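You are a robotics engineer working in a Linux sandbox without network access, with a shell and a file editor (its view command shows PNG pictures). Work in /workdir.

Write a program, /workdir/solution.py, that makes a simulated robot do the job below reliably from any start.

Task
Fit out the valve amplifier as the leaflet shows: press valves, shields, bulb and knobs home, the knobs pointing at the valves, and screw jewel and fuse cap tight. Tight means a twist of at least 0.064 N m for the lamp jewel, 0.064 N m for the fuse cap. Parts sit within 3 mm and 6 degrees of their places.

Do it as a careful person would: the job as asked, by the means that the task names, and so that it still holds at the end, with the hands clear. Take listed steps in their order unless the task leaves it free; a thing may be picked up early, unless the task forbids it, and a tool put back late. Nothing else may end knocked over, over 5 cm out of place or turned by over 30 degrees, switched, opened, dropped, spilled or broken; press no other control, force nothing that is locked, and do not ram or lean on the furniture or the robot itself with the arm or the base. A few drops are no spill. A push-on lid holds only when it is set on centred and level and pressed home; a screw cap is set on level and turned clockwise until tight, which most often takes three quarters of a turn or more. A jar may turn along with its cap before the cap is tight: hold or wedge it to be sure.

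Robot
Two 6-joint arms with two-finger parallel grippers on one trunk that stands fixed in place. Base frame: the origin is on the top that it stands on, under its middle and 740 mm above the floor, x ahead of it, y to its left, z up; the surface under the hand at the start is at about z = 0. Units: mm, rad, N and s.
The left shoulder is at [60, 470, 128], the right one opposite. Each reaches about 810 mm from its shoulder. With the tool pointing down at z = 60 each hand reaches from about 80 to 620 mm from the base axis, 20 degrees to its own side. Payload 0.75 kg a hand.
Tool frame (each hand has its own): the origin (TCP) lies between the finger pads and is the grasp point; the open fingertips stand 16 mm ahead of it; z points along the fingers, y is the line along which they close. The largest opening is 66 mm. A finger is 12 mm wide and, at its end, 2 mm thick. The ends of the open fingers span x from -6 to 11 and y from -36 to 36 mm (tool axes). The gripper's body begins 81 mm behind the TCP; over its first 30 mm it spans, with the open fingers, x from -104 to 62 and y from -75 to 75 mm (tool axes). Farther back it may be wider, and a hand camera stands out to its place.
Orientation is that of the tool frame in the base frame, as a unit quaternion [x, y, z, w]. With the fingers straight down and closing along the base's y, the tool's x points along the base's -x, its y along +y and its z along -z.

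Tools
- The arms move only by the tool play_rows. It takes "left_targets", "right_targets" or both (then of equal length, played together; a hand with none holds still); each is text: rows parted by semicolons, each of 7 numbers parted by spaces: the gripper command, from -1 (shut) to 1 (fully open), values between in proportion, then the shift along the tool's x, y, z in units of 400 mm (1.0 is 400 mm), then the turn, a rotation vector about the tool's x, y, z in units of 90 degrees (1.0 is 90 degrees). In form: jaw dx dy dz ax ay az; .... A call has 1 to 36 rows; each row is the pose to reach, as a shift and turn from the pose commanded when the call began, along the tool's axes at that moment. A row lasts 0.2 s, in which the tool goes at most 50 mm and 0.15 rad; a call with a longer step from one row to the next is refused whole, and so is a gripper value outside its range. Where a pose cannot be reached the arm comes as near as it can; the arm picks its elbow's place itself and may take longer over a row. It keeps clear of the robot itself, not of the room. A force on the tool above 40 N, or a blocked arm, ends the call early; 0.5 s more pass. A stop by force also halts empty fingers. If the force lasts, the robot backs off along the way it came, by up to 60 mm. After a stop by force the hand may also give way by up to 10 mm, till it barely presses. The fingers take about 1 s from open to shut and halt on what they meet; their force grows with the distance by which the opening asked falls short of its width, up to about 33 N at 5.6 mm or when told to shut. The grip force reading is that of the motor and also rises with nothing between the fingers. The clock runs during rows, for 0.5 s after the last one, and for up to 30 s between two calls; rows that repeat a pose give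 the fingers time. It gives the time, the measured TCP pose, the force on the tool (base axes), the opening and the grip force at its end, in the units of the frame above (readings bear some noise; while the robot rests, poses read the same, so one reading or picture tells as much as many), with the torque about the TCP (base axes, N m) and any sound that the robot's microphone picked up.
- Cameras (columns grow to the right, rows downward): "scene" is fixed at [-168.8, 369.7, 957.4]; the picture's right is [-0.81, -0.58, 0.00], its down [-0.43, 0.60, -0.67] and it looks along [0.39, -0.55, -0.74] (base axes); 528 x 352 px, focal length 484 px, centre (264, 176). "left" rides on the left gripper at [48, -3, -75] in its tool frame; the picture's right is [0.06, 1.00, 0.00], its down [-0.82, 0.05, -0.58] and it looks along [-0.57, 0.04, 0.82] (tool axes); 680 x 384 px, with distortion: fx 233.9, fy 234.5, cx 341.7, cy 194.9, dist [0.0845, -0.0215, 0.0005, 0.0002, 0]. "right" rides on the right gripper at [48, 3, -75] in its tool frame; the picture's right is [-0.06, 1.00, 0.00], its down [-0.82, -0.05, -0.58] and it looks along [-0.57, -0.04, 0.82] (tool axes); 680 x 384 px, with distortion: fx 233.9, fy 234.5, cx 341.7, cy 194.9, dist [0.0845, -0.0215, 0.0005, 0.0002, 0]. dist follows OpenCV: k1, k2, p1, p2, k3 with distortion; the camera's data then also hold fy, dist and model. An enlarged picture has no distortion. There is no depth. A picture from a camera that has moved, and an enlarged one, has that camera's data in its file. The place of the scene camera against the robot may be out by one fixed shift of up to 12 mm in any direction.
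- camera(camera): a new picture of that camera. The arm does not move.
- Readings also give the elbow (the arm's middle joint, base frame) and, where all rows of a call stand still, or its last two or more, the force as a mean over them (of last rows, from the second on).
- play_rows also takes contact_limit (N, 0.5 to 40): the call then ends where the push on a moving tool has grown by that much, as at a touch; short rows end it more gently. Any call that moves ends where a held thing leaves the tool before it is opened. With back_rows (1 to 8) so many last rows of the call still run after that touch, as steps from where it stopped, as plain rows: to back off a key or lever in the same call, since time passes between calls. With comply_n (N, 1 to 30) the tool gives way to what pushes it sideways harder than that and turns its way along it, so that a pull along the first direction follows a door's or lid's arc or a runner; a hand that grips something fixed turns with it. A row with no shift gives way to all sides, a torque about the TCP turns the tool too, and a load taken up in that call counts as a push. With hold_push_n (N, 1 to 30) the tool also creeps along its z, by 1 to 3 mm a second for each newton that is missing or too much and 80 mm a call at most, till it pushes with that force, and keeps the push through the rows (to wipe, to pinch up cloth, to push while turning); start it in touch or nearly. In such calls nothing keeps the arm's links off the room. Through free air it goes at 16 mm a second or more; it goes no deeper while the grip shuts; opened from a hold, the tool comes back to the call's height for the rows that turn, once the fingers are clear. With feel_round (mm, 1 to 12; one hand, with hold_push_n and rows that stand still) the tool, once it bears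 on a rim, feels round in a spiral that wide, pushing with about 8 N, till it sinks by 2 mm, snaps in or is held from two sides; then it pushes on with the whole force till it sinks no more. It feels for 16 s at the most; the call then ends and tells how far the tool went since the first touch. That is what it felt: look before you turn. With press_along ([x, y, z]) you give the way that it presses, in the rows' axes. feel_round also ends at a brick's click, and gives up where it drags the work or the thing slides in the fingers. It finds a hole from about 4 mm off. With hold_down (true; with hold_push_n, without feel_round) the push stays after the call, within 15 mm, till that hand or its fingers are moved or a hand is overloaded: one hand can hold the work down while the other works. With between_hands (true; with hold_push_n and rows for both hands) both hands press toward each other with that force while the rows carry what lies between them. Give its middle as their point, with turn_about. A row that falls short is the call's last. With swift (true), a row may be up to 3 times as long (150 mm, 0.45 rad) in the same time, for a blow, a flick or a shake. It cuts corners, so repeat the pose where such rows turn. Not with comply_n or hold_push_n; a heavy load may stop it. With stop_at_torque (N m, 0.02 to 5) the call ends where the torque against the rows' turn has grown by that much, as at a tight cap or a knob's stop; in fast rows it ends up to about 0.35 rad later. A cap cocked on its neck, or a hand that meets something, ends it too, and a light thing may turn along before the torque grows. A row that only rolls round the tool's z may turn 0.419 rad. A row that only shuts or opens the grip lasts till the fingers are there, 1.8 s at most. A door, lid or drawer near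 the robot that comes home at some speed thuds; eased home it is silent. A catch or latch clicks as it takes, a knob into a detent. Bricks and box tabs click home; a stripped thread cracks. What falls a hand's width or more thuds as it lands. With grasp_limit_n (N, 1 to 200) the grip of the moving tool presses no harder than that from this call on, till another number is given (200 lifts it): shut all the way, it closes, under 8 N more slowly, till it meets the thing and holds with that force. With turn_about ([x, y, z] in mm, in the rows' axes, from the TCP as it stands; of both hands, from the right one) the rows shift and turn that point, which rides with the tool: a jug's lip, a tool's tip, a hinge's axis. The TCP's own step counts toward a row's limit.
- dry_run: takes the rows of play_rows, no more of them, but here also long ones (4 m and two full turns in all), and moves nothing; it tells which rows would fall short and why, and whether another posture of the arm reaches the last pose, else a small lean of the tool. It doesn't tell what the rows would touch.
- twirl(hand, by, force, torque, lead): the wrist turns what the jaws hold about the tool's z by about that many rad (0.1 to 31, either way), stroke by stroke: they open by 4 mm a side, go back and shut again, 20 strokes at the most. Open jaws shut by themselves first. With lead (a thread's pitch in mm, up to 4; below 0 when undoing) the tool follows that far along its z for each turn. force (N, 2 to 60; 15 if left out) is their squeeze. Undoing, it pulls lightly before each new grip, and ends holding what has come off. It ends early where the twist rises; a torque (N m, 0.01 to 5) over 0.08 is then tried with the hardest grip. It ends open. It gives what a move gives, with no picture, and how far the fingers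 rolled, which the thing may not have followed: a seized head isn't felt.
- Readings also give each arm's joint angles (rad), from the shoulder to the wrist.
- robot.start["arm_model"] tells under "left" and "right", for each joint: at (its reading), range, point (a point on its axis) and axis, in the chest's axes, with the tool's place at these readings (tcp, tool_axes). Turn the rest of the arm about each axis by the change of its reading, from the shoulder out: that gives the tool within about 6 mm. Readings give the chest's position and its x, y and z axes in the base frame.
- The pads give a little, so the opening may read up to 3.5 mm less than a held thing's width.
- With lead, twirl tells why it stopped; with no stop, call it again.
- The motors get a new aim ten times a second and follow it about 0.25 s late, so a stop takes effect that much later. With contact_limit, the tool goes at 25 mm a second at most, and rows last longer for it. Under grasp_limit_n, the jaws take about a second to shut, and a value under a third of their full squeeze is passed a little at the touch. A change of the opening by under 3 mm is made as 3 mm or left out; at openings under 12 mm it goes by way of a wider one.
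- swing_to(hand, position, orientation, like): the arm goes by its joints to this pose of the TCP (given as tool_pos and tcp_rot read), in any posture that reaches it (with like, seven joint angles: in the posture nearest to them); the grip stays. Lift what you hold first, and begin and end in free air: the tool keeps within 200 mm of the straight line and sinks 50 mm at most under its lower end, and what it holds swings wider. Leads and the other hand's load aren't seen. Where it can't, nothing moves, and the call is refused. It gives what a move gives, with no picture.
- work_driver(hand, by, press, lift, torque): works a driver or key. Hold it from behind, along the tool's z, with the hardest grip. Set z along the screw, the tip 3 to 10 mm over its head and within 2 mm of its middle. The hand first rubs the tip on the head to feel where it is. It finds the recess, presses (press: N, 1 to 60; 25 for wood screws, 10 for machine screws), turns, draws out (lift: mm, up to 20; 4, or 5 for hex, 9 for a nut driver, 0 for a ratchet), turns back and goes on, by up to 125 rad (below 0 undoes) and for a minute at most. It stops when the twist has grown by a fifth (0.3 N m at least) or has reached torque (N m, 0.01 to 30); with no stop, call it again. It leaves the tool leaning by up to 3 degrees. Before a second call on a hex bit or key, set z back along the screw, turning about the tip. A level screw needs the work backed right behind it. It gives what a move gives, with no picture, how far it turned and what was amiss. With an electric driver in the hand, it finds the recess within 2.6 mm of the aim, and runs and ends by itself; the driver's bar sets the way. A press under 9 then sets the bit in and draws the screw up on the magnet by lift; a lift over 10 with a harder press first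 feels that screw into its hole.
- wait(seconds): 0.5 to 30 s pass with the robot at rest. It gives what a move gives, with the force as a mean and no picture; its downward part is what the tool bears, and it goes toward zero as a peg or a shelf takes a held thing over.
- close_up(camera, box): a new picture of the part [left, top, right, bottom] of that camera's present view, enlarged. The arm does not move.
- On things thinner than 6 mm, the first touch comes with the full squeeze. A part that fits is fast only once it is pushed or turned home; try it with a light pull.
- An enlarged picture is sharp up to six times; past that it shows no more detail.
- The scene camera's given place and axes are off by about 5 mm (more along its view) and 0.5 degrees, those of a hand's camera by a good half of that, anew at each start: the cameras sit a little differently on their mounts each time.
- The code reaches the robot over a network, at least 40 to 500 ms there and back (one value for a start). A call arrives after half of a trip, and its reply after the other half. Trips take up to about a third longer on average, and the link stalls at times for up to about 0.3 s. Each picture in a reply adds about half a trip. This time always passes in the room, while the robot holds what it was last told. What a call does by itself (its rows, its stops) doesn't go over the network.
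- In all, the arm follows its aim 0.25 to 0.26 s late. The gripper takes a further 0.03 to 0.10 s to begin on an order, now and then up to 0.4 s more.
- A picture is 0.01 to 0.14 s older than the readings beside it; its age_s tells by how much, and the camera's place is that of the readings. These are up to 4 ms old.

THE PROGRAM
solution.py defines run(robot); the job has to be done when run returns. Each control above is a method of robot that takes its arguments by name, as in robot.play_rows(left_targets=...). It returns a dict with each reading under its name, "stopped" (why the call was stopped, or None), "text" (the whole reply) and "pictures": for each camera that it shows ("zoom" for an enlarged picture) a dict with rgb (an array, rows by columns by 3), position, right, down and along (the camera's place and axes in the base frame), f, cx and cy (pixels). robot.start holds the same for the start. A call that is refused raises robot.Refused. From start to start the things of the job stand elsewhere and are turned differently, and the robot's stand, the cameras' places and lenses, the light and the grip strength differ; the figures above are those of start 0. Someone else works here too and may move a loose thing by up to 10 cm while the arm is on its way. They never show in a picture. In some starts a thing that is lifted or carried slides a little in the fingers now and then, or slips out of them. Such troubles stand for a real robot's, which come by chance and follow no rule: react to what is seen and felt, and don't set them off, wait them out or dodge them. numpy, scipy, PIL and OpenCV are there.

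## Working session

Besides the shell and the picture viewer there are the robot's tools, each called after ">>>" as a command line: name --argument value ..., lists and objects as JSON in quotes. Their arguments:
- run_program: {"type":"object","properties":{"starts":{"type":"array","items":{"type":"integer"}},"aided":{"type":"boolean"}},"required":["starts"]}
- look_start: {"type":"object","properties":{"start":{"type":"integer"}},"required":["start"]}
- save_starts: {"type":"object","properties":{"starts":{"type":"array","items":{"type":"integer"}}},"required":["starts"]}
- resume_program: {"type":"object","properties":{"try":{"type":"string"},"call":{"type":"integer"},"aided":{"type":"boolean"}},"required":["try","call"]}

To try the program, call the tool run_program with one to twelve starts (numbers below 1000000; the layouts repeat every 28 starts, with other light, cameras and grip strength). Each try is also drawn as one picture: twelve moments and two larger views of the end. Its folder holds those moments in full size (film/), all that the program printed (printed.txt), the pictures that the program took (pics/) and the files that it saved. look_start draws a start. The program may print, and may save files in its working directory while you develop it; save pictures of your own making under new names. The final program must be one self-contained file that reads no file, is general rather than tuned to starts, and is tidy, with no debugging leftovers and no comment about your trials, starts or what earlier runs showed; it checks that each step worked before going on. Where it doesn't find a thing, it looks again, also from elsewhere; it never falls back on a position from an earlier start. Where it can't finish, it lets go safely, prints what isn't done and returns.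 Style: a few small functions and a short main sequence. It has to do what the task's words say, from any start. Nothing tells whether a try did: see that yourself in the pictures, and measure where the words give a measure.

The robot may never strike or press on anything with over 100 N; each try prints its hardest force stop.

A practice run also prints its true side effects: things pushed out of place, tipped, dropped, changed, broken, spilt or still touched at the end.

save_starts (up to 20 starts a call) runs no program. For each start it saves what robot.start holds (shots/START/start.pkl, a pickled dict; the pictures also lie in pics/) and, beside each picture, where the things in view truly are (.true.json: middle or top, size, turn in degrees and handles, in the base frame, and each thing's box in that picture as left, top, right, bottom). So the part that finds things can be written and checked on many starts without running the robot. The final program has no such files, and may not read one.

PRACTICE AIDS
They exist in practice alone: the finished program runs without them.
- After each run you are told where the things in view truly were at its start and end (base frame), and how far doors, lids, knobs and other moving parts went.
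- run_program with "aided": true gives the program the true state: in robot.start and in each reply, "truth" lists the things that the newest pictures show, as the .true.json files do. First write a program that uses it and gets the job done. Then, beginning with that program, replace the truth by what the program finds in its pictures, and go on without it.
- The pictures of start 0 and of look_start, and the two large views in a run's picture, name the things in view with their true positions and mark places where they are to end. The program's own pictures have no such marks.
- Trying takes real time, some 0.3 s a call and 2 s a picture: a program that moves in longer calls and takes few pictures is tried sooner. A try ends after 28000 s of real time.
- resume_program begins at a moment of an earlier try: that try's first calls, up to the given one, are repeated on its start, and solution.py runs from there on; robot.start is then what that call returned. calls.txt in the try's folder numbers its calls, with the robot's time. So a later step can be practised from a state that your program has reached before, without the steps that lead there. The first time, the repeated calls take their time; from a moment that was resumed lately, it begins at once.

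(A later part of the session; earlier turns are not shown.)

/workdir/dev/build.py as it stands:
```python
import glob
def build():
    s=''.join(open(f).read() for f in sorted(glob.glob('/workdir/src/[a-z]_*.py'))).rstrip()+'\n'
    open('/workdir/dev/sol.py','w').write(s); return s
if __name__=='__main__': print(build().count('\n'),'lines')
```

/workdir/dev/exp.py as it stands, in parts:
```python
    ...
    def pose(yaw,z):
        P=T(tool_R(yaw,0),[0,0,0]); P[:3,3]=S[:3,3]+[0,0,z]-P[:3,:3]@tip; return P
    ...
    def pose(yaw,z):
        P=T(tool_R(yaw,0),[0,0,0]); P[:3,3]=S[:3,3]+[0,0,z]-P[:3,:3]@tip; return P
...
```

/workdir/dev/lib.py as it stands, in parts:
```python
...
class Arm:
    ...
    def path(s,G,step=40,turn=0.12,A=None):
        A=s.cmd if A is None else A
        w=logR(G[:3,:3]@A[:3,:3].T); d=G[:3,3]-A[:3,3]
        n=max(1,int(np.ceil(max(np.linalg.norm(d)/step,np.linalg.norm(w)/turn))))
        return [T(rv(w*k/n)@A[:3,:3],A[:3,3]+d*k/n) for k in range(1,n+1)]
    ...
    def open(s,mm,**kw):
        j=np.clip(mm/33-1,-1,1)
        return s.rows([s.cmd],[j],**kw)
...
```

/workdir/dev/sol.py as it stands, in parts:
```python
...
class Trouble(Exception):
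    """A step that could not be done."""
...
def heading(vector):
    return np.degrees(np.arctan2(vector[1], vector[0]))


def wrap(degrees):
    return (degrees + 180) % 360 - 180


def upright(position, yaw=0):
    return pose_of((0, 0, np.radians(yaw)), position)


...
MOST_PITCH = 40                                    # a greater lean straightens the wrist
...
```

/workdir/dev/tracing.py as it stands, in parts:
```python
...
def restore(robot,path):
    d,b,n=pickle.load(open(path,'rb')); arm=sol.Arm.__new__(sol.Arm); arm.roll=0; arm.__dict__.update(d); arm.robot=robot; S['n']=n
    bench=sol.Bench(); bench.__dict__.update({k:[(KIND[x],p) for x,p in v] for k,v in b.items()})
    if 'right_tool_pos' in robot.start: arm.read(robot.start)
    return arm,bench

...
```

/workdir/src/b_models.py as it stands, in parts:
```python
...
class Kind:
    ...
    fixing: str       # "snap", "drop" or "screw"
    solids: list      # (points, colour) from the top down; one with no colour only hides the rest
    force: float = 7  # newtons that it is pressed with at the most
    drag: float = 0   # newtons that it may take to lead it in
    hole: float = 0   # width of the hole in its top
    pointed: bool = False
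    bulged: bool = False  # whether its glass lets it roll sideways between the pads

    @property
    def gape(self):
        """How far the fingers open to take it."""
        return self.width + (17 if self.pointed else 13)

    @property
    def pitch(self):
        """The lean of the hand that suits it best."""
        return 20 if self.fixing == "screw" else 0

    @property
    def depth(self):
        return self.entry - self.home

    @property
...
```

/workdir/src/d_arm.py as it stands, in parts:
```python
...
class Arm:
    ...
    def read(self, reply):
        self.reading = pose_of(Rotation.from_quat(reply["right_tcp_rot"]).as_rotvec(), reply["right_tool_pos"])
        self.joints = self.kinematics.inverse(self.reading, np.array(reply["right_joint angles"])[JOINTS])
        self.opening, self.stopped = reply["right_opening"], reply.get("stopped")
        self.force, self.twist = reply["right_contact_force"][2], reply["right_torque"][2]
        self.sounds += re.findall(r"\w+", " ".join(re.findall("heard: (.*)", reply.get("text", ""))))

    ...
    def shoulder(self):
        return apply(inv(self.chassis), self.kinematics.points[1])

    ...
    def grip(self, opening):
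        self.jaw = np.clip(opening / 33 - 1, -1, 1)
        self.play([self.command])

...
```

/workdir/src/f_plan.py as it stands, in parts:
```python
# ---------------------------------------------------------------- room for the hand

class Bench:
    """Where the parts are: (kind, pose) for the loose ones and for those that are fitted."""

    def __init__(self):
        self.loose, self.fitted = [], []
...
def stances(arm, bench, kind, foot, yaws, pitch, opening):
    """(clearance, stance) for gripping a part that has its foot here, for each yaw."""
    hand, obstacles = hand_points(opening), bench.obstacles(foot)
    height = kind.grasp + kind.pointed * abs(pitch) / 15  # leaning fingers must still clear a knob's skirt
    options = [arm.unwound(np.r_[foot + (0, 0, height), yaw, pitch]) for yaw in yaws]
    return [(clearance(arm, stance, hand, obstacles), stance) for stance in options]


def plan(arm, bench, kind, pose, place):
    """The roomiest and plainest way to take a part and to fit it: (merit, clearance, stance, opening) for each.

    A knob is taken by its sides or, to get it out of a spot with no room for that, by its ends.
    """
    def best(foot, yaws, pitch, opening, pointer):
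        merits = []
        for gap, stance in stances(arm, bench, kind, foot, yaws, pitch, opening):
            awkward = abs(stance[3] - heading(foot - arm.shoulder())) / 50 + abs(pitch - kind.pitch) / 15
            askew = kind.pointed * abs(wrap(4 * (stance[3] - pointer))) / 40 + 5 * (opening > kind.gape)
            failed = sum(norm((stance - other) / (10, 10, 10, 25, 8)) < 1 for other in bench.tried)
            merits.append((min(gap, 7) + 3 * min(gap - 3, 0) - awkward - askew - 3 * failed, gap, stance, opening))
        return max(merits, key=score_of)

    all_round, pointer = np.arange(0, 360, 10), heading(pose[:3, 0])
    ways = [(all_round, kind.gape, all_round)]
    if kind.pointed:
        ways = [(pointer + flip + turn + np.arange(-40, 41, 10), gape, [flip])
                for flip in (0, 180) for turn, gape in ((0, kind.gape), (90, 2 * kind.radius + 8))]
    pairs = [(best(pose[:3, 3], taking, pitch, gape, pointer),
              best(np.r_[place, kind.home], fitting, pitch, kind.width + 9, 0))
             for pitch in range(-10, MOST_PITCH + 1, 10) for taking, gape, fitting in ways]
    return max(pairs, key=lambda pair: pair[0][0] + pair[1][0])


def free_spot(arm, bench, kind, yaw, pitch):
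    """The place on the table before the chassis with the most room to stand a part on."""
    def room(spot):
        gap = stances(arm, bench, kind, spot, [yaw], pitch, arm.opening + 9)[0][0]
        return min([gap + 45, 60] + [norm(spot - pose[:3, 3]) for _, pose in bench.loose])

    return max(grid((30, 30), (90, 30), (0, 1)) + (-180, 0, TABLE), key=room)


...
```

```bash
cd /workdir && cat dev/t_gap.py; diff old/src_042/f_plan.py src/f_plan.py; diff old/src_042/g_take.py src/g_take.py; diff old/src_042/h_fit.py src/h_fit.py; cat dev/full.py dev/tracing.py; ls runs | tail -30
```

```text
from hook import *
import tracing as tr, glob
class R: 
    start=pickle.load(open(sorted(glob.glob('/workdir/shots/*/start.pkl'))[0],'rb'))
    def __init__(s): s.start={}
rows=[]
for d in sorted(glob.glob('/workdir/runs/036_*')+glob.glob('/workdir/runs/043*')):
    for i in range(18):
        try: arm,bench=tr.restore(R(),d+f'/ck{i}.pkl')
        except Exception as e: continue
        kind,place=[(k,p) for k in sol.KINDS for p in k.places][i]
        if sys.argv[1]=='knob' and not kind.pointed or sys.argv[1]!='knob' and kind.pointed: continue
        stock=[p for p in bench.loose if p[0] is kind]
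        if not stock: continue
        pl=[(sol.plan(arm,bench,*p,place),p) for p in stock]
        (a,b),p=max(pl,key=lambda x:x[0][0][0]+x[0][1][0])
        if a[1]<5 or a[3]>kind.gape or b[1]<2.5: print(os.path.basename(d),i,kind.name,'gap %.1f there %.1f'%(a[1],b[1]),a[2].round(),a[3],'head %.0f'%sol.heading(p[1][:3,0]),b[2][3:].round(),flush=True)
65c65,68
<     """The roomiest and plainest way to take a part and to fit it: (merit, clearance, stance) for each."""
---
>     """The roomiest and plainest way to take a part and to fit it: (merit, clearance, stance, opening) for each.
> 
>     A knob is taken by its sides or, to get it out of a spot with no room for that, by its ends.
>     """
70c73
<             askew = kind.pointed * abs(wrap(2 * (stance[3] - pointer))) / 20
---
>             askew = kind.pointed * abs(wrap(4 * (stance[3] - pointer))) / 40 + 5 * (opening > kind.gape)
72c75
<             merits.append((min(gap, 7) + 3 * min(gap - 3, 0) - awkward - askew - 2 * failed, gap, stance))
---
>             merits.append((min(gap, 7) + 3 * min(gap - 3, 0) - awkward - askew - 3 * failed, gap, stance, opening))
76,78c79,83
<     along_pointer = [(pointer + flip + np.arange(-40, 41, 10), [flip]) for flip in (0, 180)]
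<     ways = along_pointer if kind.pointed else [(all_round, all_round)]
<     pairs = [(best(pose[:3, 3], taking, pitch, kind.gape, pointer),
---
>     ways = [(all_round, kind.gape, all_round)]
>     if kind.pointed:
>         ways = [(pointer + flip + turn + np.arange(-40, 41, 10), gape, [flip])
>                 for flip in (0, 180) for turn, gape in ((0, kind.gape), (90, 2 * kind.radius + 8))]
>     pairs = [(best(pose[:3, 3], taking, pitch, gape, pointer),
80c85
<              for pitch in range(-10, MOST_PITCH + 1, 10) for taking, fitting in ways]
---
>              for pitch in range(-10, MOST_PITCH + 1, 10) for taking, gape, fitting in ways]
87c92
<         gap = stances(arm, bench, kind, spot, [yaw], pitch, kind.gape)[0][0]
---
>         gap = stances(arm, bench, kind, spot, [yaw], pitch, arm.opening + 9)[0][0]
53c53
<     if not holds(arm, kind) or arm.opening > kind.width + (14 if kind.pointed else 3):
---
>     if not holds(arm, kind) or arm.opening > kind.width + 3 and not kind.pointed:
64a65
>     askew: bool         # whether it has to be put down and taken anew
75,76c76,77
<     (_, room, grasp), (_, room_there, put) = plan(arm, bench, kind, pose, place)
<     if min(room, room_there) < -1:
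---
>     (_, room, grasp, gape), (_, room_there, put, _) = plan(arm, bench, kind, pose, place)
>     if min(room, room_there) < 0:
79c80
<     arm.grip(kind.gape)
---
>     arm.grip(gape)
96c97,98
<     return Held(kind, in_hand, put[3], pose, grasp)
---
>     askew = kind.pointed and (gape > kind.gape or arm.opening > kind.width + 2.5)
>     return Held(kind, in_hand, put[3], pose, grasp, askew)
168,169c168,169
<     if kind.pointed and arm.opening > kind.width + 2.5:
<         raise Trouble("it is askew in the fingers")
---
>     if held.askew:
>         raise Trouble("it is not square in the fingers")
import sys; sys.path.insert(0,'/workdir/dev')

import tracing as tr
from hook import Proxy,S,save,sol
RESUME=None; LAST=18
def run(robot):
    robot=Proxy(robot); first=0; fails=0
    try:
        if RESUME: arm,bench=tr.restore(robot,'/workdir/runs/%s/ck%d.pkl'%RESUME); first=RESUME[1]
        else:
            arm,bench=sol.Arm(robot),sol.Bench(); sol.calibrate(arm); sol.survey(arm,bench)
        for i,(kind,place) in list(enumerate([(k,p) for k in sol.KINDS for p in k.places]))[first:LAST]:
            tr.checkpoint(arm,bench,i); tr.say(kind.name,place)
            try: sol.fit_part(arm,bench,kind,place)
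            except sol.Trouble as e:
                print(i,'FAILED'); tr.say('FAILED',e); bench.fitted.append((kind,sol.upright((*place,kind.home)))); fails+=1
                if fails>1: break
        arm.travel((-120,0,170,0,20)); S['tag']='end'; arm.look()
    finally: save()
"""dev only: traces the steps into trace.txt"""
from hook import *
import hook
from numpy.linalg import inv,norm
OUT=open('trace.txt','w',buffering=1); W=sol.upright((378,-210,51.5))
def say(*a): print(*a,file=OUT)
hook.print=say; print=__builtins__["print"]
sol.print=lambda *a:(say('TROUBLE',*a),print(S.get('i'),*a,end='; '))
def wrapf(owner,name,after=None,before=None):
    f=getattr(owner,name)
    def g(*a,**k):
        if before: before(*a,**k)
        r=f(*a,**k)
        if after: after(r,*a,**k)
        return r
    setattr(owner,name,g)
def tag(t):
    def f(*a,**k): S['tag']=t
    return f
def refined(r,picture,kind,pose,*a,**k):
    if S['tag']=='lookout': return
    picture.rec['marks'].append((kind.name,r[1],'%.2f'%r[0]))
    say(f"  pic{len(LOG)-1} {S['tag']} like {r[0]:.2f} crisp {picture.crispness(kind,r[1]):.2f} at",r[1][:3,3].round(1),'head %.0f tilt %.1f'%(sol.heading(r[1][:3,0]),np.degrees(np.arccos(min(1,r[1][2,2])))))
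wrapf(sol,'refine',refined)
for n,t in (('survey','lookout'),('take','take'),('line_up','hover'),('lead_in','lead'),('press','press'),('screw','screw'),('let_go','letgo'),('press_top','top'),('straighten','straight'),('put_down','down'),('inspect','inspect')):
    if hasattr(sol,n): wrapf(sol,n,before=tag(t))
wrapf(sol,'survey',lambda r,arm,bench,*a:say('  survey',[(k.name[:2],*p[:2,3].round().astype(int).tolist()) for k,p in bench.loose]))
wrapf(sol,'lead_in',lambda r,*a:say('  led in' if r is not None else '  MISS'))
wrapf(sol,'press_top',before=lambda *a:say('  TOP'))
wrapf(sol,'sweep',lambda r,*a:say('  sweep',np.round(r)))
wrapf(sol,'take',lambda r,arm,*a:say('  took, opening',arm.opening,'held',r.pose[:3,3].round(1),'grasp',r.grasp.round(),'yaw',round(r.yaw),'head %.0f'%sol.heading(r.source[:3,0])))
def lined(r,arm,held,place,missed):
    if LOG[-1]['n']!=S['n']:
        if 'truth' not in arm.robot.start or not S.get('hover',1): return say('  seat',(r-np.r_[place,held.kind.home,0,0]).round(1))
        arm.look_at(held.kind,arm.tool(arm.joints)@held.pose,25)
    rec=LOG[-1]; k=held.kind; tool=rec['camera']@inv(rec['mount']); P=tool@held.pose; c=sol.apply(P,(3.1*k.pointed,0,k.height/2)); txt=''
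    t=min([t for t in rec['truth'] or [] if TRUE.get(t['name'])==k.name],key=lambda t:norm(sol.apply(inv(W),t['centre'])-c),default=None)
    if t and norm(sol.apply(inv(W),t['centre'])-c)<25: txt='TRUE %.1f,%.1f,%.1f/%d'%(*(sol.upright((0,0,0),r[3])[:3,:3].T@(sol.apply(inv(W),t['centre'])-c)),t['tilt'])
    say('  seat',(r-np.r_[place,k.home,0,0]).round(1),'tip',arm.tip.round(1),'opening',arm.opening,txt)
wrapf(sol,'line_up',lined)
def moved(r,arm,goal,*a,**k):
    if S['tag']:
        e=arm.stance()-goal
        say(f"    {S['n']} {S['tag']} z {arm.stance()[2]:.1f} yaw {arm.stance()[3]:.0f} err {e[0]:.1f} {e[1]:.1f} {e[2]:.1f} {e[3]:.1f} {e[4]:.1f} push {k.get('push',0):.0f} F",np.round(arm.robot.last['right_contact_force']).astype(int),f"T {arm.twist:.2f} o {arm.opening}")
wrapf(sol.Arm,'move',moved)
wrapf(sol.Arm,'grip',lambda r,arm,o:say('    grip',o,'err',(arm.stance()-arm.goal)[:3].round(1),'o',arm.opening) if o==0 and S['tag']=='take' else 0)
wrapf(sol.Arm,'feel',lambda r,arm:say('    FEEL',arm.stance().round(1)))
def checkpoint(arm,bench,i):
    d={k:v for k,v in arm.__dict__.items() if k!='robot'}; S['i']=i
    b={k:[(x.name,p) for x,p in v] for k,v in bench.__dict__.items() if k!='tried'}
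    pickle.dump((d,b,S['n']),open(f'ck{i}.pkl','wb')); say(f"== {i} call {S['n']} t {S['time']:.0f}")
def restore(robot,path):
    d,b,n=pickle.load(open(path,'rb')); arm=sol.Arm.__new__(sol.Arm); arm.roll=0; arm.__dict__.update(d); arm.robot=robot; S['n']=n
    bench=sol.Bench(); bench.__dict__.update({k:[(KIND[x],p) for x,p in v] for k,v in b.items()})
    if 'right_tool_pos' in robot.start: arm.read(robot.start)
    return arm,bench

_la=sol.Arm.look_at
def look_at(arm,kind,pose,margin):
    p=_la(arm,kind,pose,margin); p.rec['expected']=(kind.name,pose); return p
sol.Arm.look_at=look_at
035_start45
035_start46
035_start47
036_start2019
036_start2050
036_start2079
036_start2109
036_start2140
036_start2169
036_start2198
036_start2228
036_start2257
036_start2286
036_start2315
036_start2333
037_start2169
038_start2169
039_start2169
040_start2169
041_start2169
042_start20
042_start21
042_start22
042_start23
042_start24
042_start25
042_start26
042_start27
043_start23
043_start27
```

```bash
cd /workdir && python - <<'E'
import re
p='src/f_plan.py'; s=open(p).read()
a=s.index('def plan('); b=s.index('def free_spot(')
s=s[:a]+'''def best_stance(arm, bench, kind, pose, yaws, pitch, opening):
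    """The roomiest and plainest of these stances at a part: (merit, clearance, stance)."""
    foot, merits = pose[:3, 3], []
    for gap, stance in stances(arm, bench, kind, foot, yaws, pitch, opening):
        awkward = abs(stance[3] - heading(foot - arm.shoulder())) / 50 + abs(pitch - kind.pitch) / 15
        askew = kind.pointed * abs(wrap(2 * (stance[3] - heading(pose[:3, 0])))) / 20
        failed = sum(norm((stance - other) / (10, 10, 10, 25, 8)) < 1 for other in bench.tried)
        merits.append((min(gap, 7) + 3 * min(gap - 3, 0) - awkward - askew - 2 * failed, gap, stance))
    return max(merits, key=score_of)


def plan(arm, bench, kind, pose, place):
    """The best stances to take a part and to fit it, with the same lean of the hand."""
    along_pointer = [(heading(pose[:3, 0]) + flip + np.arange(-40, 41, 10), [flip]) for flip in (0, 180)]
    ways = along_pointer if kind.pointed else [(ALL_ROUND, ALL_ROUND)]
    pairs = [(best_stance(arm, bench, kind, pose, taking, pitch, kind.gape),
              best_stance(arm, bench, kind, upright((*place, kind.home)), fitting, pitch, kind.width + 9))
             for pitch in PITCHES for taking, fitting in ways]
    return max(pairs, key=lambda pair: pair[0][0] + pair[1][0])


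def any_hold(arm, bench, kind, pose):
    """The best stance to get a knob out of a tight spot, with the fingers round it any way at all."""
    return max((best_stance(arm, bench, kind, pose, ALL_ROUND, pitch, kind.span) for pitch in PITCHES), key=score_of)


'''+s[b:]
s=s.replace('''# ---------------------------------------------------------------- room for the hand

''','''# ---------------------------------------------------------------- room for the hand

ALL_ROUND, PITCHES = np.arange(0, 360, 10), range(-10, MOST_PITCH + 1, 10)


''')
open(p,'w').write(s)
p='src/b_models.py'; s=open(p).read()
s=s.replace('''    @property
    def pitch(self):''','''    @property
    def span(self):
        """How far the fingers open to pass round it whichever way it points."""
        return 2 * self.radius + 8

    @property
    def pitch(self):''')
open(p,'w').write(s)
p='src/g_take.py'; s=open(p).read()
s=s.replace('''    (_, room, grasp, gape), (_, room_there, put, _) = plan(arm, bench, kind, pose, place)
    if min(room, room_there) < 0:
        raise Trouble("there is no room for the hand")
    bench.tried.append(grasp)
    arm.grip(gape)
''','''    (_, room, grasp), (_, room_there, put) = plan(arm, bench, kind, pose, place)
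    cramped = kind.pointed and min(room, room_there) < 1
    if cramped:
        _, room, grasp = any_hold(arm, bench, kind, pose)
    if room < 0:
        raise Trouble("there is no room for the hand")
    bench.tried.append(grasp)
    arm.grip(kind.span if cramped else kind.gape)
''')
s=s.replace("askew = kind.pointed and (gape > kind.gape or arm.opening > kind.width + 2.5)","askew = cramped or kind.pointed and arm.opening > kind.width + 2.5")
open(p,'w').write(s)
E
python dev/build.py
cat > dev/t_gap.py <<'E'
from hook import *
import tracing as tr, glob
class R: 
    def __init__(s): s.start={}
for d in sorted(glob.glob('/workdir/runs/036_*')+glob.glob('/workdir/runs/035_*')+glob.glob('/workdir/runs/043*')):
    for i in range(18):
        try: arm,bench=tr.restore(R(),d+f'/ck{i}.pkl')
        except Exception as e: continue
        kind,place=[(k,p) for k in sol.KINDS for p in k.places][i]
        if sys.argv[1]=='knob' and not kind.pointed or sys.argv[1]!='knob' and kind.pointed: continue
        stock=[p for p in bench.loose if p[0] is kind]
        if not stock: continue
        pl=[(sol.plan(arm,bench,*p,place),p) for p in stock]
        (a,b),p=max(pl,key=lambda x:x[0][0][0]+x[0][1][0])
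        if a[1]<4 or b[1]<2.5:
            print(os.path.basename(d),i,kind.name,'gap %.1f there %.1f'%(a[1],b[1]),a[2].round(),'head %.0f'%sol.heading(p[1][:3,0]),b[2][3:].round(),flush=True)
            if kind.pointed: h=sol.any_hold(arm,bench,*p); print('   any %.1f'%h[1],h[2].round())
E
cd dev && time python t_gap.py knob
```

```text
1146 lines
036_start2140 17 knob gap 3.5 there 11.6 [-92.  46. -37. -11.  30.] head -51 [-0. 30.]
   any 6.3 [-92.  46. -37.   0.  30.]
036_start2198 17 knob gap 2.7 there 11.6 [-92.   5. -37. -12.  30.] head -52 [-0. 30.]
   any 5.7 [-92.   5. -37.   0.  30.]
043_start23 17 knob gap -2.9 there 7.5 [-92.  20. -39.  57.   0.] head 67 [-0.  0.]
   any 5.8 [-92.  20. -37.   0.  30.]
real	0m50.045s
user	0m50.026s
sys	0m0.148s
```

```bash
cd /workdir && sed 's/^RESUME=None/RESUME=("043_start23",17)/' dev/full.py > solution.py && head -6 solution.py
```

```text
import sys; sys.path.insert(0,'/workdir/dev')

import tracing as tr
from hook import Proxy,S,save,sol
RESUME=("043_start23",17); LAST=18
def run(robot):
```

>>> resume_program --try "043_start23" --call 747

```text
start 23: the program ran to its end; ended at 1230 s after 89 calls; force stops 0; side effects: none; picture: runs/044_start23/film.png
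truly, at the start (base frame, mm): glass fuse middle [321.0, -421.0, 24.0], turned -71.0 degrees; small valve middle [218.0, 12.0, 43.0], turned -102.0 degrees; valve shield middle [235.0, -508.0, 40.0], turned -71.0 degrees; small valve middle [301.0, -6.0, 43.0], turned -102.0 degrees; valve shield middle [310.0, -482.0, 40.0], turned -71.0 degrees; small valve middle [384.0, -24.0, 43.0], turned -102.0 degrees; valve shield middle [386.0, -456.0, 40.0], turned -71.0 degrees; power valve middle [229.0, 65.0, 49.0], turned -102.0 degrees; power valve middle [312.0, 46.0, 49.0], turned -102.0 degrees; rectifier valve middle [395.0, 28.0, 57.0], turned -102.0 degrees; pilot bulb middle [208.0, -460.0, 21.0], turned -71.0 degrees; lamp jewel middle [264.0, -441.0, 20.0], turned -71.0 degrees; fuse cap middle [378.0, -402.0, 17.0], turned -71.0 degrees; pointer knob middle [220.0, -86.0, 8.0], turned -71.0 degrees; pointer knob middle [181.0, -134.0, 8.0], turned -109.0 degrees; pointer knob middle [180.0, -200.0, 8.0], turned -71.0 degrees
truly, at the end (base frame, mm): valve shield middle [378.0, -84.0, 83.0], turned -6.0 degrees; small valve middle [378.0, -130.0, 82.0], turned -113.0 degrees; valve shield middle [378.0, -176.0, 83.0], turned -21.0 degrees; small valve middle [378.0, -176.0, 82.0], turned -120.0 degrees; valve shield middle [378.0, -130.0, 83.0], turned -21.0 degrees; power valve middle [378.0, -228.0, 94.0], turned -132.0 degrees; power valve middle [379.0, -280.0, 94.0], turned -112.0 degrees; rectifier valve middle [379.0, -334.0, 102.0], turned -132.0 degrees; lamp jewel middle [322.0, -301.0, 73.0], turned -47.0 degrees; fuse cap middle [322.0, -343.0, 77.0], turned -60.0 degrees; pointer knob middle [325.0, -126.0, 61.0], turned -90.0 degrees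; pointer knob middle [325.0, -214.0, 61.0], turned -90.0 degrees; pointer knob middle [325.0, -82.0, 61.0], turned -93.0 degrees; pointer knob middle [325.0, -258.0, 61.0], turned -90.0 degrees; pointer knob middle [325.0, -170.0, 61.0], turned -90.0 degrees; valve block middle [307.0, 21.0, 10.0], turned -102.0 degrees
17 knob: it is not square in the fingers;
```

```bash
cd /workdir && cat runs/044_start23/trace.txt | cut -c1-170
```

```text
== 17 call 747 t 0
knob (-56.1, -48)
    748 take z 125.0 yaw 0 err 3.5 -3.5 1.0 -0.2 0.8 push 0 F [ 1  1 -3] T 0.02 o 19.5
    750 take z 122.9 yaw 50 err 1.2 -0.7 -1.1 -0.4 0.0 push 0 F [4 4 1] T -0.01 o 19.5
  pic0 take like 0.90 crisp 0.96 at [-92.4  19.6 -51.5] head 67 tilt 0.0
  pic0 take like 0.90 crisp 0.96 at [-92.4  19.6 -51.5] head 67 tilt 0.0
    753 take z 123.4 yaw -0 err -0.1 -1.3 -0.6 -0.1 -0.2 push 0 F [0 0 1] T 0.05 o 46.4
    754 take z -11.5 yaw -0 err -0.6 -0.0 -0.0 -0.4 -0.3 push 0 F [1 1 2] T -0.07 o 46.4
    755 take z -23.6 yaw -1 err 0.3 -0.3 -0.1 -0.6 -0.2 push 0 F [1 0 2] T -0.13 o 46.4
  pic1 take like 0.81 crisp 0.90 at [-91.4  19.2 -51.5] head 67 tilt 0.0
  pic1 take like 0.81 crisp 0.90 at [-91.4  19.2 -51.5] head 67 tilt 0.0
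    757 take z -28.9 yaw -0 err -0.9 0.9 -0.4 -0.2 -0.1 push 0 F [-1  1  2] T -0.09 o 46.4
    758 take z -32.2 yaw -0 err 0.5 0.1 0.3 -0.3 -0.2 push 0 F [0 0 3] T -0.08 o 46.4
    759 take z -36.8 yaw -0 err 0.9 0.2 0.2 -0.4 -0.1 push 0 F [-1  1  3] T -0.09 o 46.4
    grip 0 err [ 0.4 -0.8 -1.6] o 29.4
    761 take z -26.0 yaw -0 err 1.0 0.8 1.0 -0.2 0.0 push 0 F [ 0  0 -4] T 0.06 o 29.4
    762 take z -0.7 yaw 0 err 0.7 0.6 1.3 0.0 0.1 push 0 F [ 0  0 -3] T 0.09 o 29.4
  took, opening 29.4 held [ 9.8  0.  23. ] grasp [-91.  19. -37.   0.  30.] yaw 0 head 67
TROUBLE knob: it is not square in the fingers
    763 down z 124.7 yaw -0 err 0.3 0.3 0.7 -0.0 0.0 push 0 F [ 1  0 -3] T 0.03 o 29.4
    765 down z 122.7 yaw -0 err -1.3 -0.7 -1.3 -0.2 -0.3 push 0 F [1 3 0] T 0.04 o 29.4
    766 down z -11.1 yaw -0 err -0.2 -0.2 0.4 -0.5 -0.1 push 0 F [1 1 2] T -0.04 o 29.4
    767 down z -23.2 yaw -0 err -0.6 0.2 0.3 -0.4 -0.2 push 0 F [-1  1  2] T -0.11 o 29.4
    768 down z -31.6 yaw -0 err -0.6 0.2 -0.1 -0.1 -0.3 push 0 F [0 0 2] T -0.09 o 29.4
    769 press z -33.3 yaw -0 err -0.4 0.2 -0.3 -0.2 -0.2 push 0 F [0 1 2] T -0.09 o 29.4
    770 press z -34.7 yaw -0 err -0.6 0.4 -0.2 -0.1 -0.2 push 0 F [0 1 2] T -0.13 o 29.4
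    771 press z -35.9 yaw -0 err -0.4 0.2 0.1 -0.3 -0.2 push 0 F [0 1 2] T -0.11 o 29.4
    772 press z -37.4 yaw -0 err -0.3 0.1 0.1 -0.3 -0.1 push 0 F [0 2 2] T -0.09 o 29.4
    773 press z -39.2 yaw -0 err -0.1 0.3 -0.2 -0.2 -0.1 push 0 F [0 0 2] T -0.08 o 29.4
    774 press z -40.5 yaw -0 err -0.1 0.6 0.0 -0.1 -0.1 push 0 F [-2  0  2] T -0.08 o 29.4
    775 press z -42.0 yaw -0 err 0.0 0.9 0.0 -0.2 -0.0 push 0 F [0 1 3] T -0.04 o 29.4
    776 press z -43.4 yaw -0 err -0.2 0.7 0.1 -0.1 -0.0 push 0 F [0 0 2] T -0.08 o 29.4
    777 press z -45.2 yaw -0 err -0.0 0.8 -0.2 -0.4 -0.0 push 0 F [-1  0  2] T -0.10 o 29.4
    778 press z -46.2 yaw -0 err 0.2 1.1 0.3 -0.3 -0.0 push 0 F [0 1 2] T -0.08 o 29.4
    779 press z -48.0 yaw -0 err 0.1 1.2 -0.0 -0.3 -0.0 push 0 F [-1  1  3] T -0.08 o 29.4
    780 press z -50.0 yaw -0 err 0.1 0.0 -0.5 -0.4 -0.0 push 0 F [0 1 3] T -0.09 o 29.4
    781 press z -51.3 yaw -0 err 0.3 0.2 -0.3 -0.3 0.0 push 0 F [0 0 1] T -0.06 o 29.4
    782 press z -51.7 yaw -0 err 0.9 0.6 0.8 -0.1 0.1 push 0 F [-2  0  8] T -0.09 o 29.4
    784 letgo z -17.0 yaw 0 err 0.7 2.0 -0.9 0.2 0.0 push 0 F [ 0  0 -3] T 0.10 o 38.4
    785 letgo z 124.0 yaw 0 err 0.2 0.5 0.0 0.5 -0.2 push 0 F [ 0  0 -2] T 0.03 o 38.4
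    786 letgo z 125.1 yaw 0 err 0.4 -0.3 1.1 0.3 -0.1 push 0 F [ 0  1 -3] T 0.10 o 38.4
    787 lookout z 240.7 yaw 0 err -0.4 -0.4 0.7 0.3 0.1 push 0 F [ 0 -2 -3] T -0.01 o 38.4
  survey [('kn', -211, -32)]
    789 take z 124.2 yaw 63 err 0.0 -0.6 0.2 -0.3 -0.1 push 0 F [0 0 1] T -0.03 o 38.4
  pic3 take like 0.83 crisp 1.00 at [-211.3  -31.6  -51.5] head 63 tilt 0.0
  pic3 take like 0.83 crisp 1.00 at [-211.3  -31.6  -51.5] head 63 tilt 0.0
    792 take z 123.3 yaw 63 err 0.5 -0.3 -0.7 -0.0 0.0 push 0 F [ 0 -1  0] T 0.03 o 27.2
    793 take z -12.8 yaw 63 err 0.7 -0.3 0.7 -0.0 0.2 push 0 F [0 1 2] T 0.01 o 27.2
    794 take z -25.4 yaw 63 err 0.6 -0.4 0.1 -0.3 0.2 push 0 F [0 1 3] T 0.01 o 27.2
  pic4 take like 0.89 crisp 0.86 at [-211.   -31.4  -51.5] head 63 tilt 0.0
  pic4 take like 0.89 crisp 0.86 at [-211.   -31.4  -51.5] head 63 tilt 0.0
    796 take z -30.3 yaw 63 err 0.8 0.1 0.1 -0.4 0.2 push 0 F [0 0 3] T -0.01 o 27.2
    797 take z -34.5 yaw 63 err 0.2 0.0 0.0 -0.3 0.2 push 0 F [0 0 2] T 0.04 o 27.2
    798 take z -39.1 yaw 63 err -0.7 -0.5 -0.1 -0.4 0.2 push 0 F [1 1 2] T 0.00 o 27.2
    grip 0 err [-1.  -0.7 -1.2] o 10.2
    800 take z -30.3 yaw 63 err -0.1 2.2 -1.3 0.0 0.2 push 0 F [ 0  0 -4] T 0.03 o 10.2
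    801 take z -4.7 yaw 63 err 0.0 2.0 -0.7 -0.2 0.1 push 0 F [ 0  0 -3] T -0.02 o 10.2
  took, opening 10.2 held [ 1.9  0.  23.3] grasp [-211.  -31.  -39.   63.    0.] yaw 0 head 63
    802 hover z 123.8 yaw 63 err 0.6 0.1 -0.2 0.4 0.2 push 0 F [ 0  0 -3] T 0.01 o 10.2
    803 hover z 124.4 yaw 0 err 0.4 0.3 0.4 0.1 -0.0 push 0 F [-2 -3 -2] T 0.03 o 10.2
    804 hover z 46.9 yaw -0 err 0.1 -0.7 -0.6 -0.4 0.2 push 0 F [0 0 2] T -0.03 o 10.2
    805 hover z 32.9 yaw -0 err 0.1 -0.7 0.4 -0.2 -0.1 push 0 F [0 1 1] T -0.01 o 10.2
  pic5 hover like 0.47 crisp 0.83 at [-54.8 -48.8  32.4] head -0 tilt 0.2
  seat [ 0.   0.   0.   0.2 -0.1] tip [ 0.5 -0.2 23.3] opening 10.2 
    807 lead z 25.6 yaw -0 err 0.5 0.6 0.1 -0.2 0.0 push 0 F [0 0 3] T -0.03 o 10.2
    808 lead z 20.2 yaw 0 err -0.7 -0.3 -0.3 -0.1 0.0 push 0 F [0 0 2] T -0.02 o 10.2
    809 lead z 15.7 yaw 0 err 0.1 0.3 0.2 -0.2 0.1 push 0 F [2 0 2] T -0.04 o 10.2
    810 lead z 13.7 yaw -0 err 0.0 0.4 -0.3 -0.2 0.1 push 0 F [1 1 2] T -0.01 o 10.2
    811 lead z 12.8 yaw -0 err 0.4 0.5 0.3 -0.2 0.1 push 0 F [0 0 2] T -0.02 o 10.2
    812 lead z 11.6 yaw 0 err 0.5 0.8 0.6 -0.1 0.2 push 0 F [1 1 3] T 0.00 o 10.2
    813 lead z 11.2 yaw 0 err 0.9 0.7 1.7 -0.1 0.2 push 0 F [ 0 -1  8] T -0.04 o 10.2
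    814 lead z 11.2 yaw 0 err 0.9 0.7 3.2 -0.1 0.3 push 0 F [-2 -3 12] T -0.02 o 10.2
  MISS
    815 lead z 22.0 yaw 0 err 1.0 1.9 -0.5 -0.0 -0.1 push 0 F [ 1  1 -3] T -0.01 o 10.2
    816 hover z 122.7 yaw 1 err -0.3 1.1 -1.3 0.4 0.0 push 0 F [ 1  1 -3] T -0.01 o 10.2
    817 hover z 123.4 yaw 1 err -0.4 1.1 -0.6 0.4 0.0 push 0 F [ 0  0 -2] T 0.03 o 10.2
    818 hover z 46.7 yaw 0 err -0.1 0.8 -0.8 -0.1 -0.0 push 0 F [0 0 3] T 0.01 o 10.2
    819 hover z 31.5 yaw 0 err 0.2 0.6 -1.0 0.1 -0.2 push 0 F [1 0 2] T 0.02 o 10.2
  pic6 hover like 0.45 crisp 0.83 at [-56.  -47.4  30.8] head 0 tilt 0.1
  seat [ 0.   0.  -0.   0.1 -0.1] tip [ 0.5 -0.2 23.3] opening 10.2 
    821 lead z 25.8 yaw 0 err -0.3 0.1 0.3 0.2 -0.1 push 0 F [0 1 2] T -0.02 o 10.2
    822 lead z 20.5 yaw 0 err -0.0 0.5 0.0 0.1 -0.1 push 0 F [0 0 2] T -0.03 o 10.2
    823 lead z 15.8 yaw 0 err -0.3 0.3 0.3 0.1 -0.2 push 0 F [0 1 2] T -0.02 o 10.2
    FEEL [-55.1 -48.    3.   -0.9  -0.7]
  led in
    825 press z 3.0 yaw -0 err 0.0 0.2 2.0 0.4 0.4 push 7 F [ 1 -3 10] T 0.05 o 10.2
    826 press z 2.9 yaw -0 err 0.0 0.1 1.9 0.4 0.6 push 11 F [ 3 -2 14] T 0.06 o 10.2
    827 press z 2.9 yaw -0 err 0.0 0.1 2.0 0.4 0.6 push 14 F [ 0 -2 15] T 0.03 o 10.2
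    828 press z 2.8 yaw -0 err 0.0 0.1 1.9 0.4 0.6 push 16 F [ 2 -2 18] T 0.00 o 10.2
    829 heard: snap
    829 press z 2.0 yaw -0 err 0.2 -0.2 1.2 0.4 0.6 push 18 F [ 2 -2 17] T 0.02 o 10.2
    830 letgo z 1.9 yaw -0 err 0.1 -0.1 1.1 0.5 0.6 push 0 F [ 1 -1  1] T 0.04 o 10.2
    832 letgo z 40.9 yaw -0 err -1.0 4.5 5.3 0.7 0.7 push 0 F [ 1  0 -3] T -0.01 o 19.5
    833 letgo z 128.6 yaw -0 err -3.2 4.2 4.6 0.8 0.8 push 0 F [ 0  0 -2] T -0.05 o 19.5
    835 letgo z 168.6 yaw 0 err -0.5 0.0 -1.4 0.1 -0.5 push 0 F [2 4 1] T 0.03 o 19.5
```

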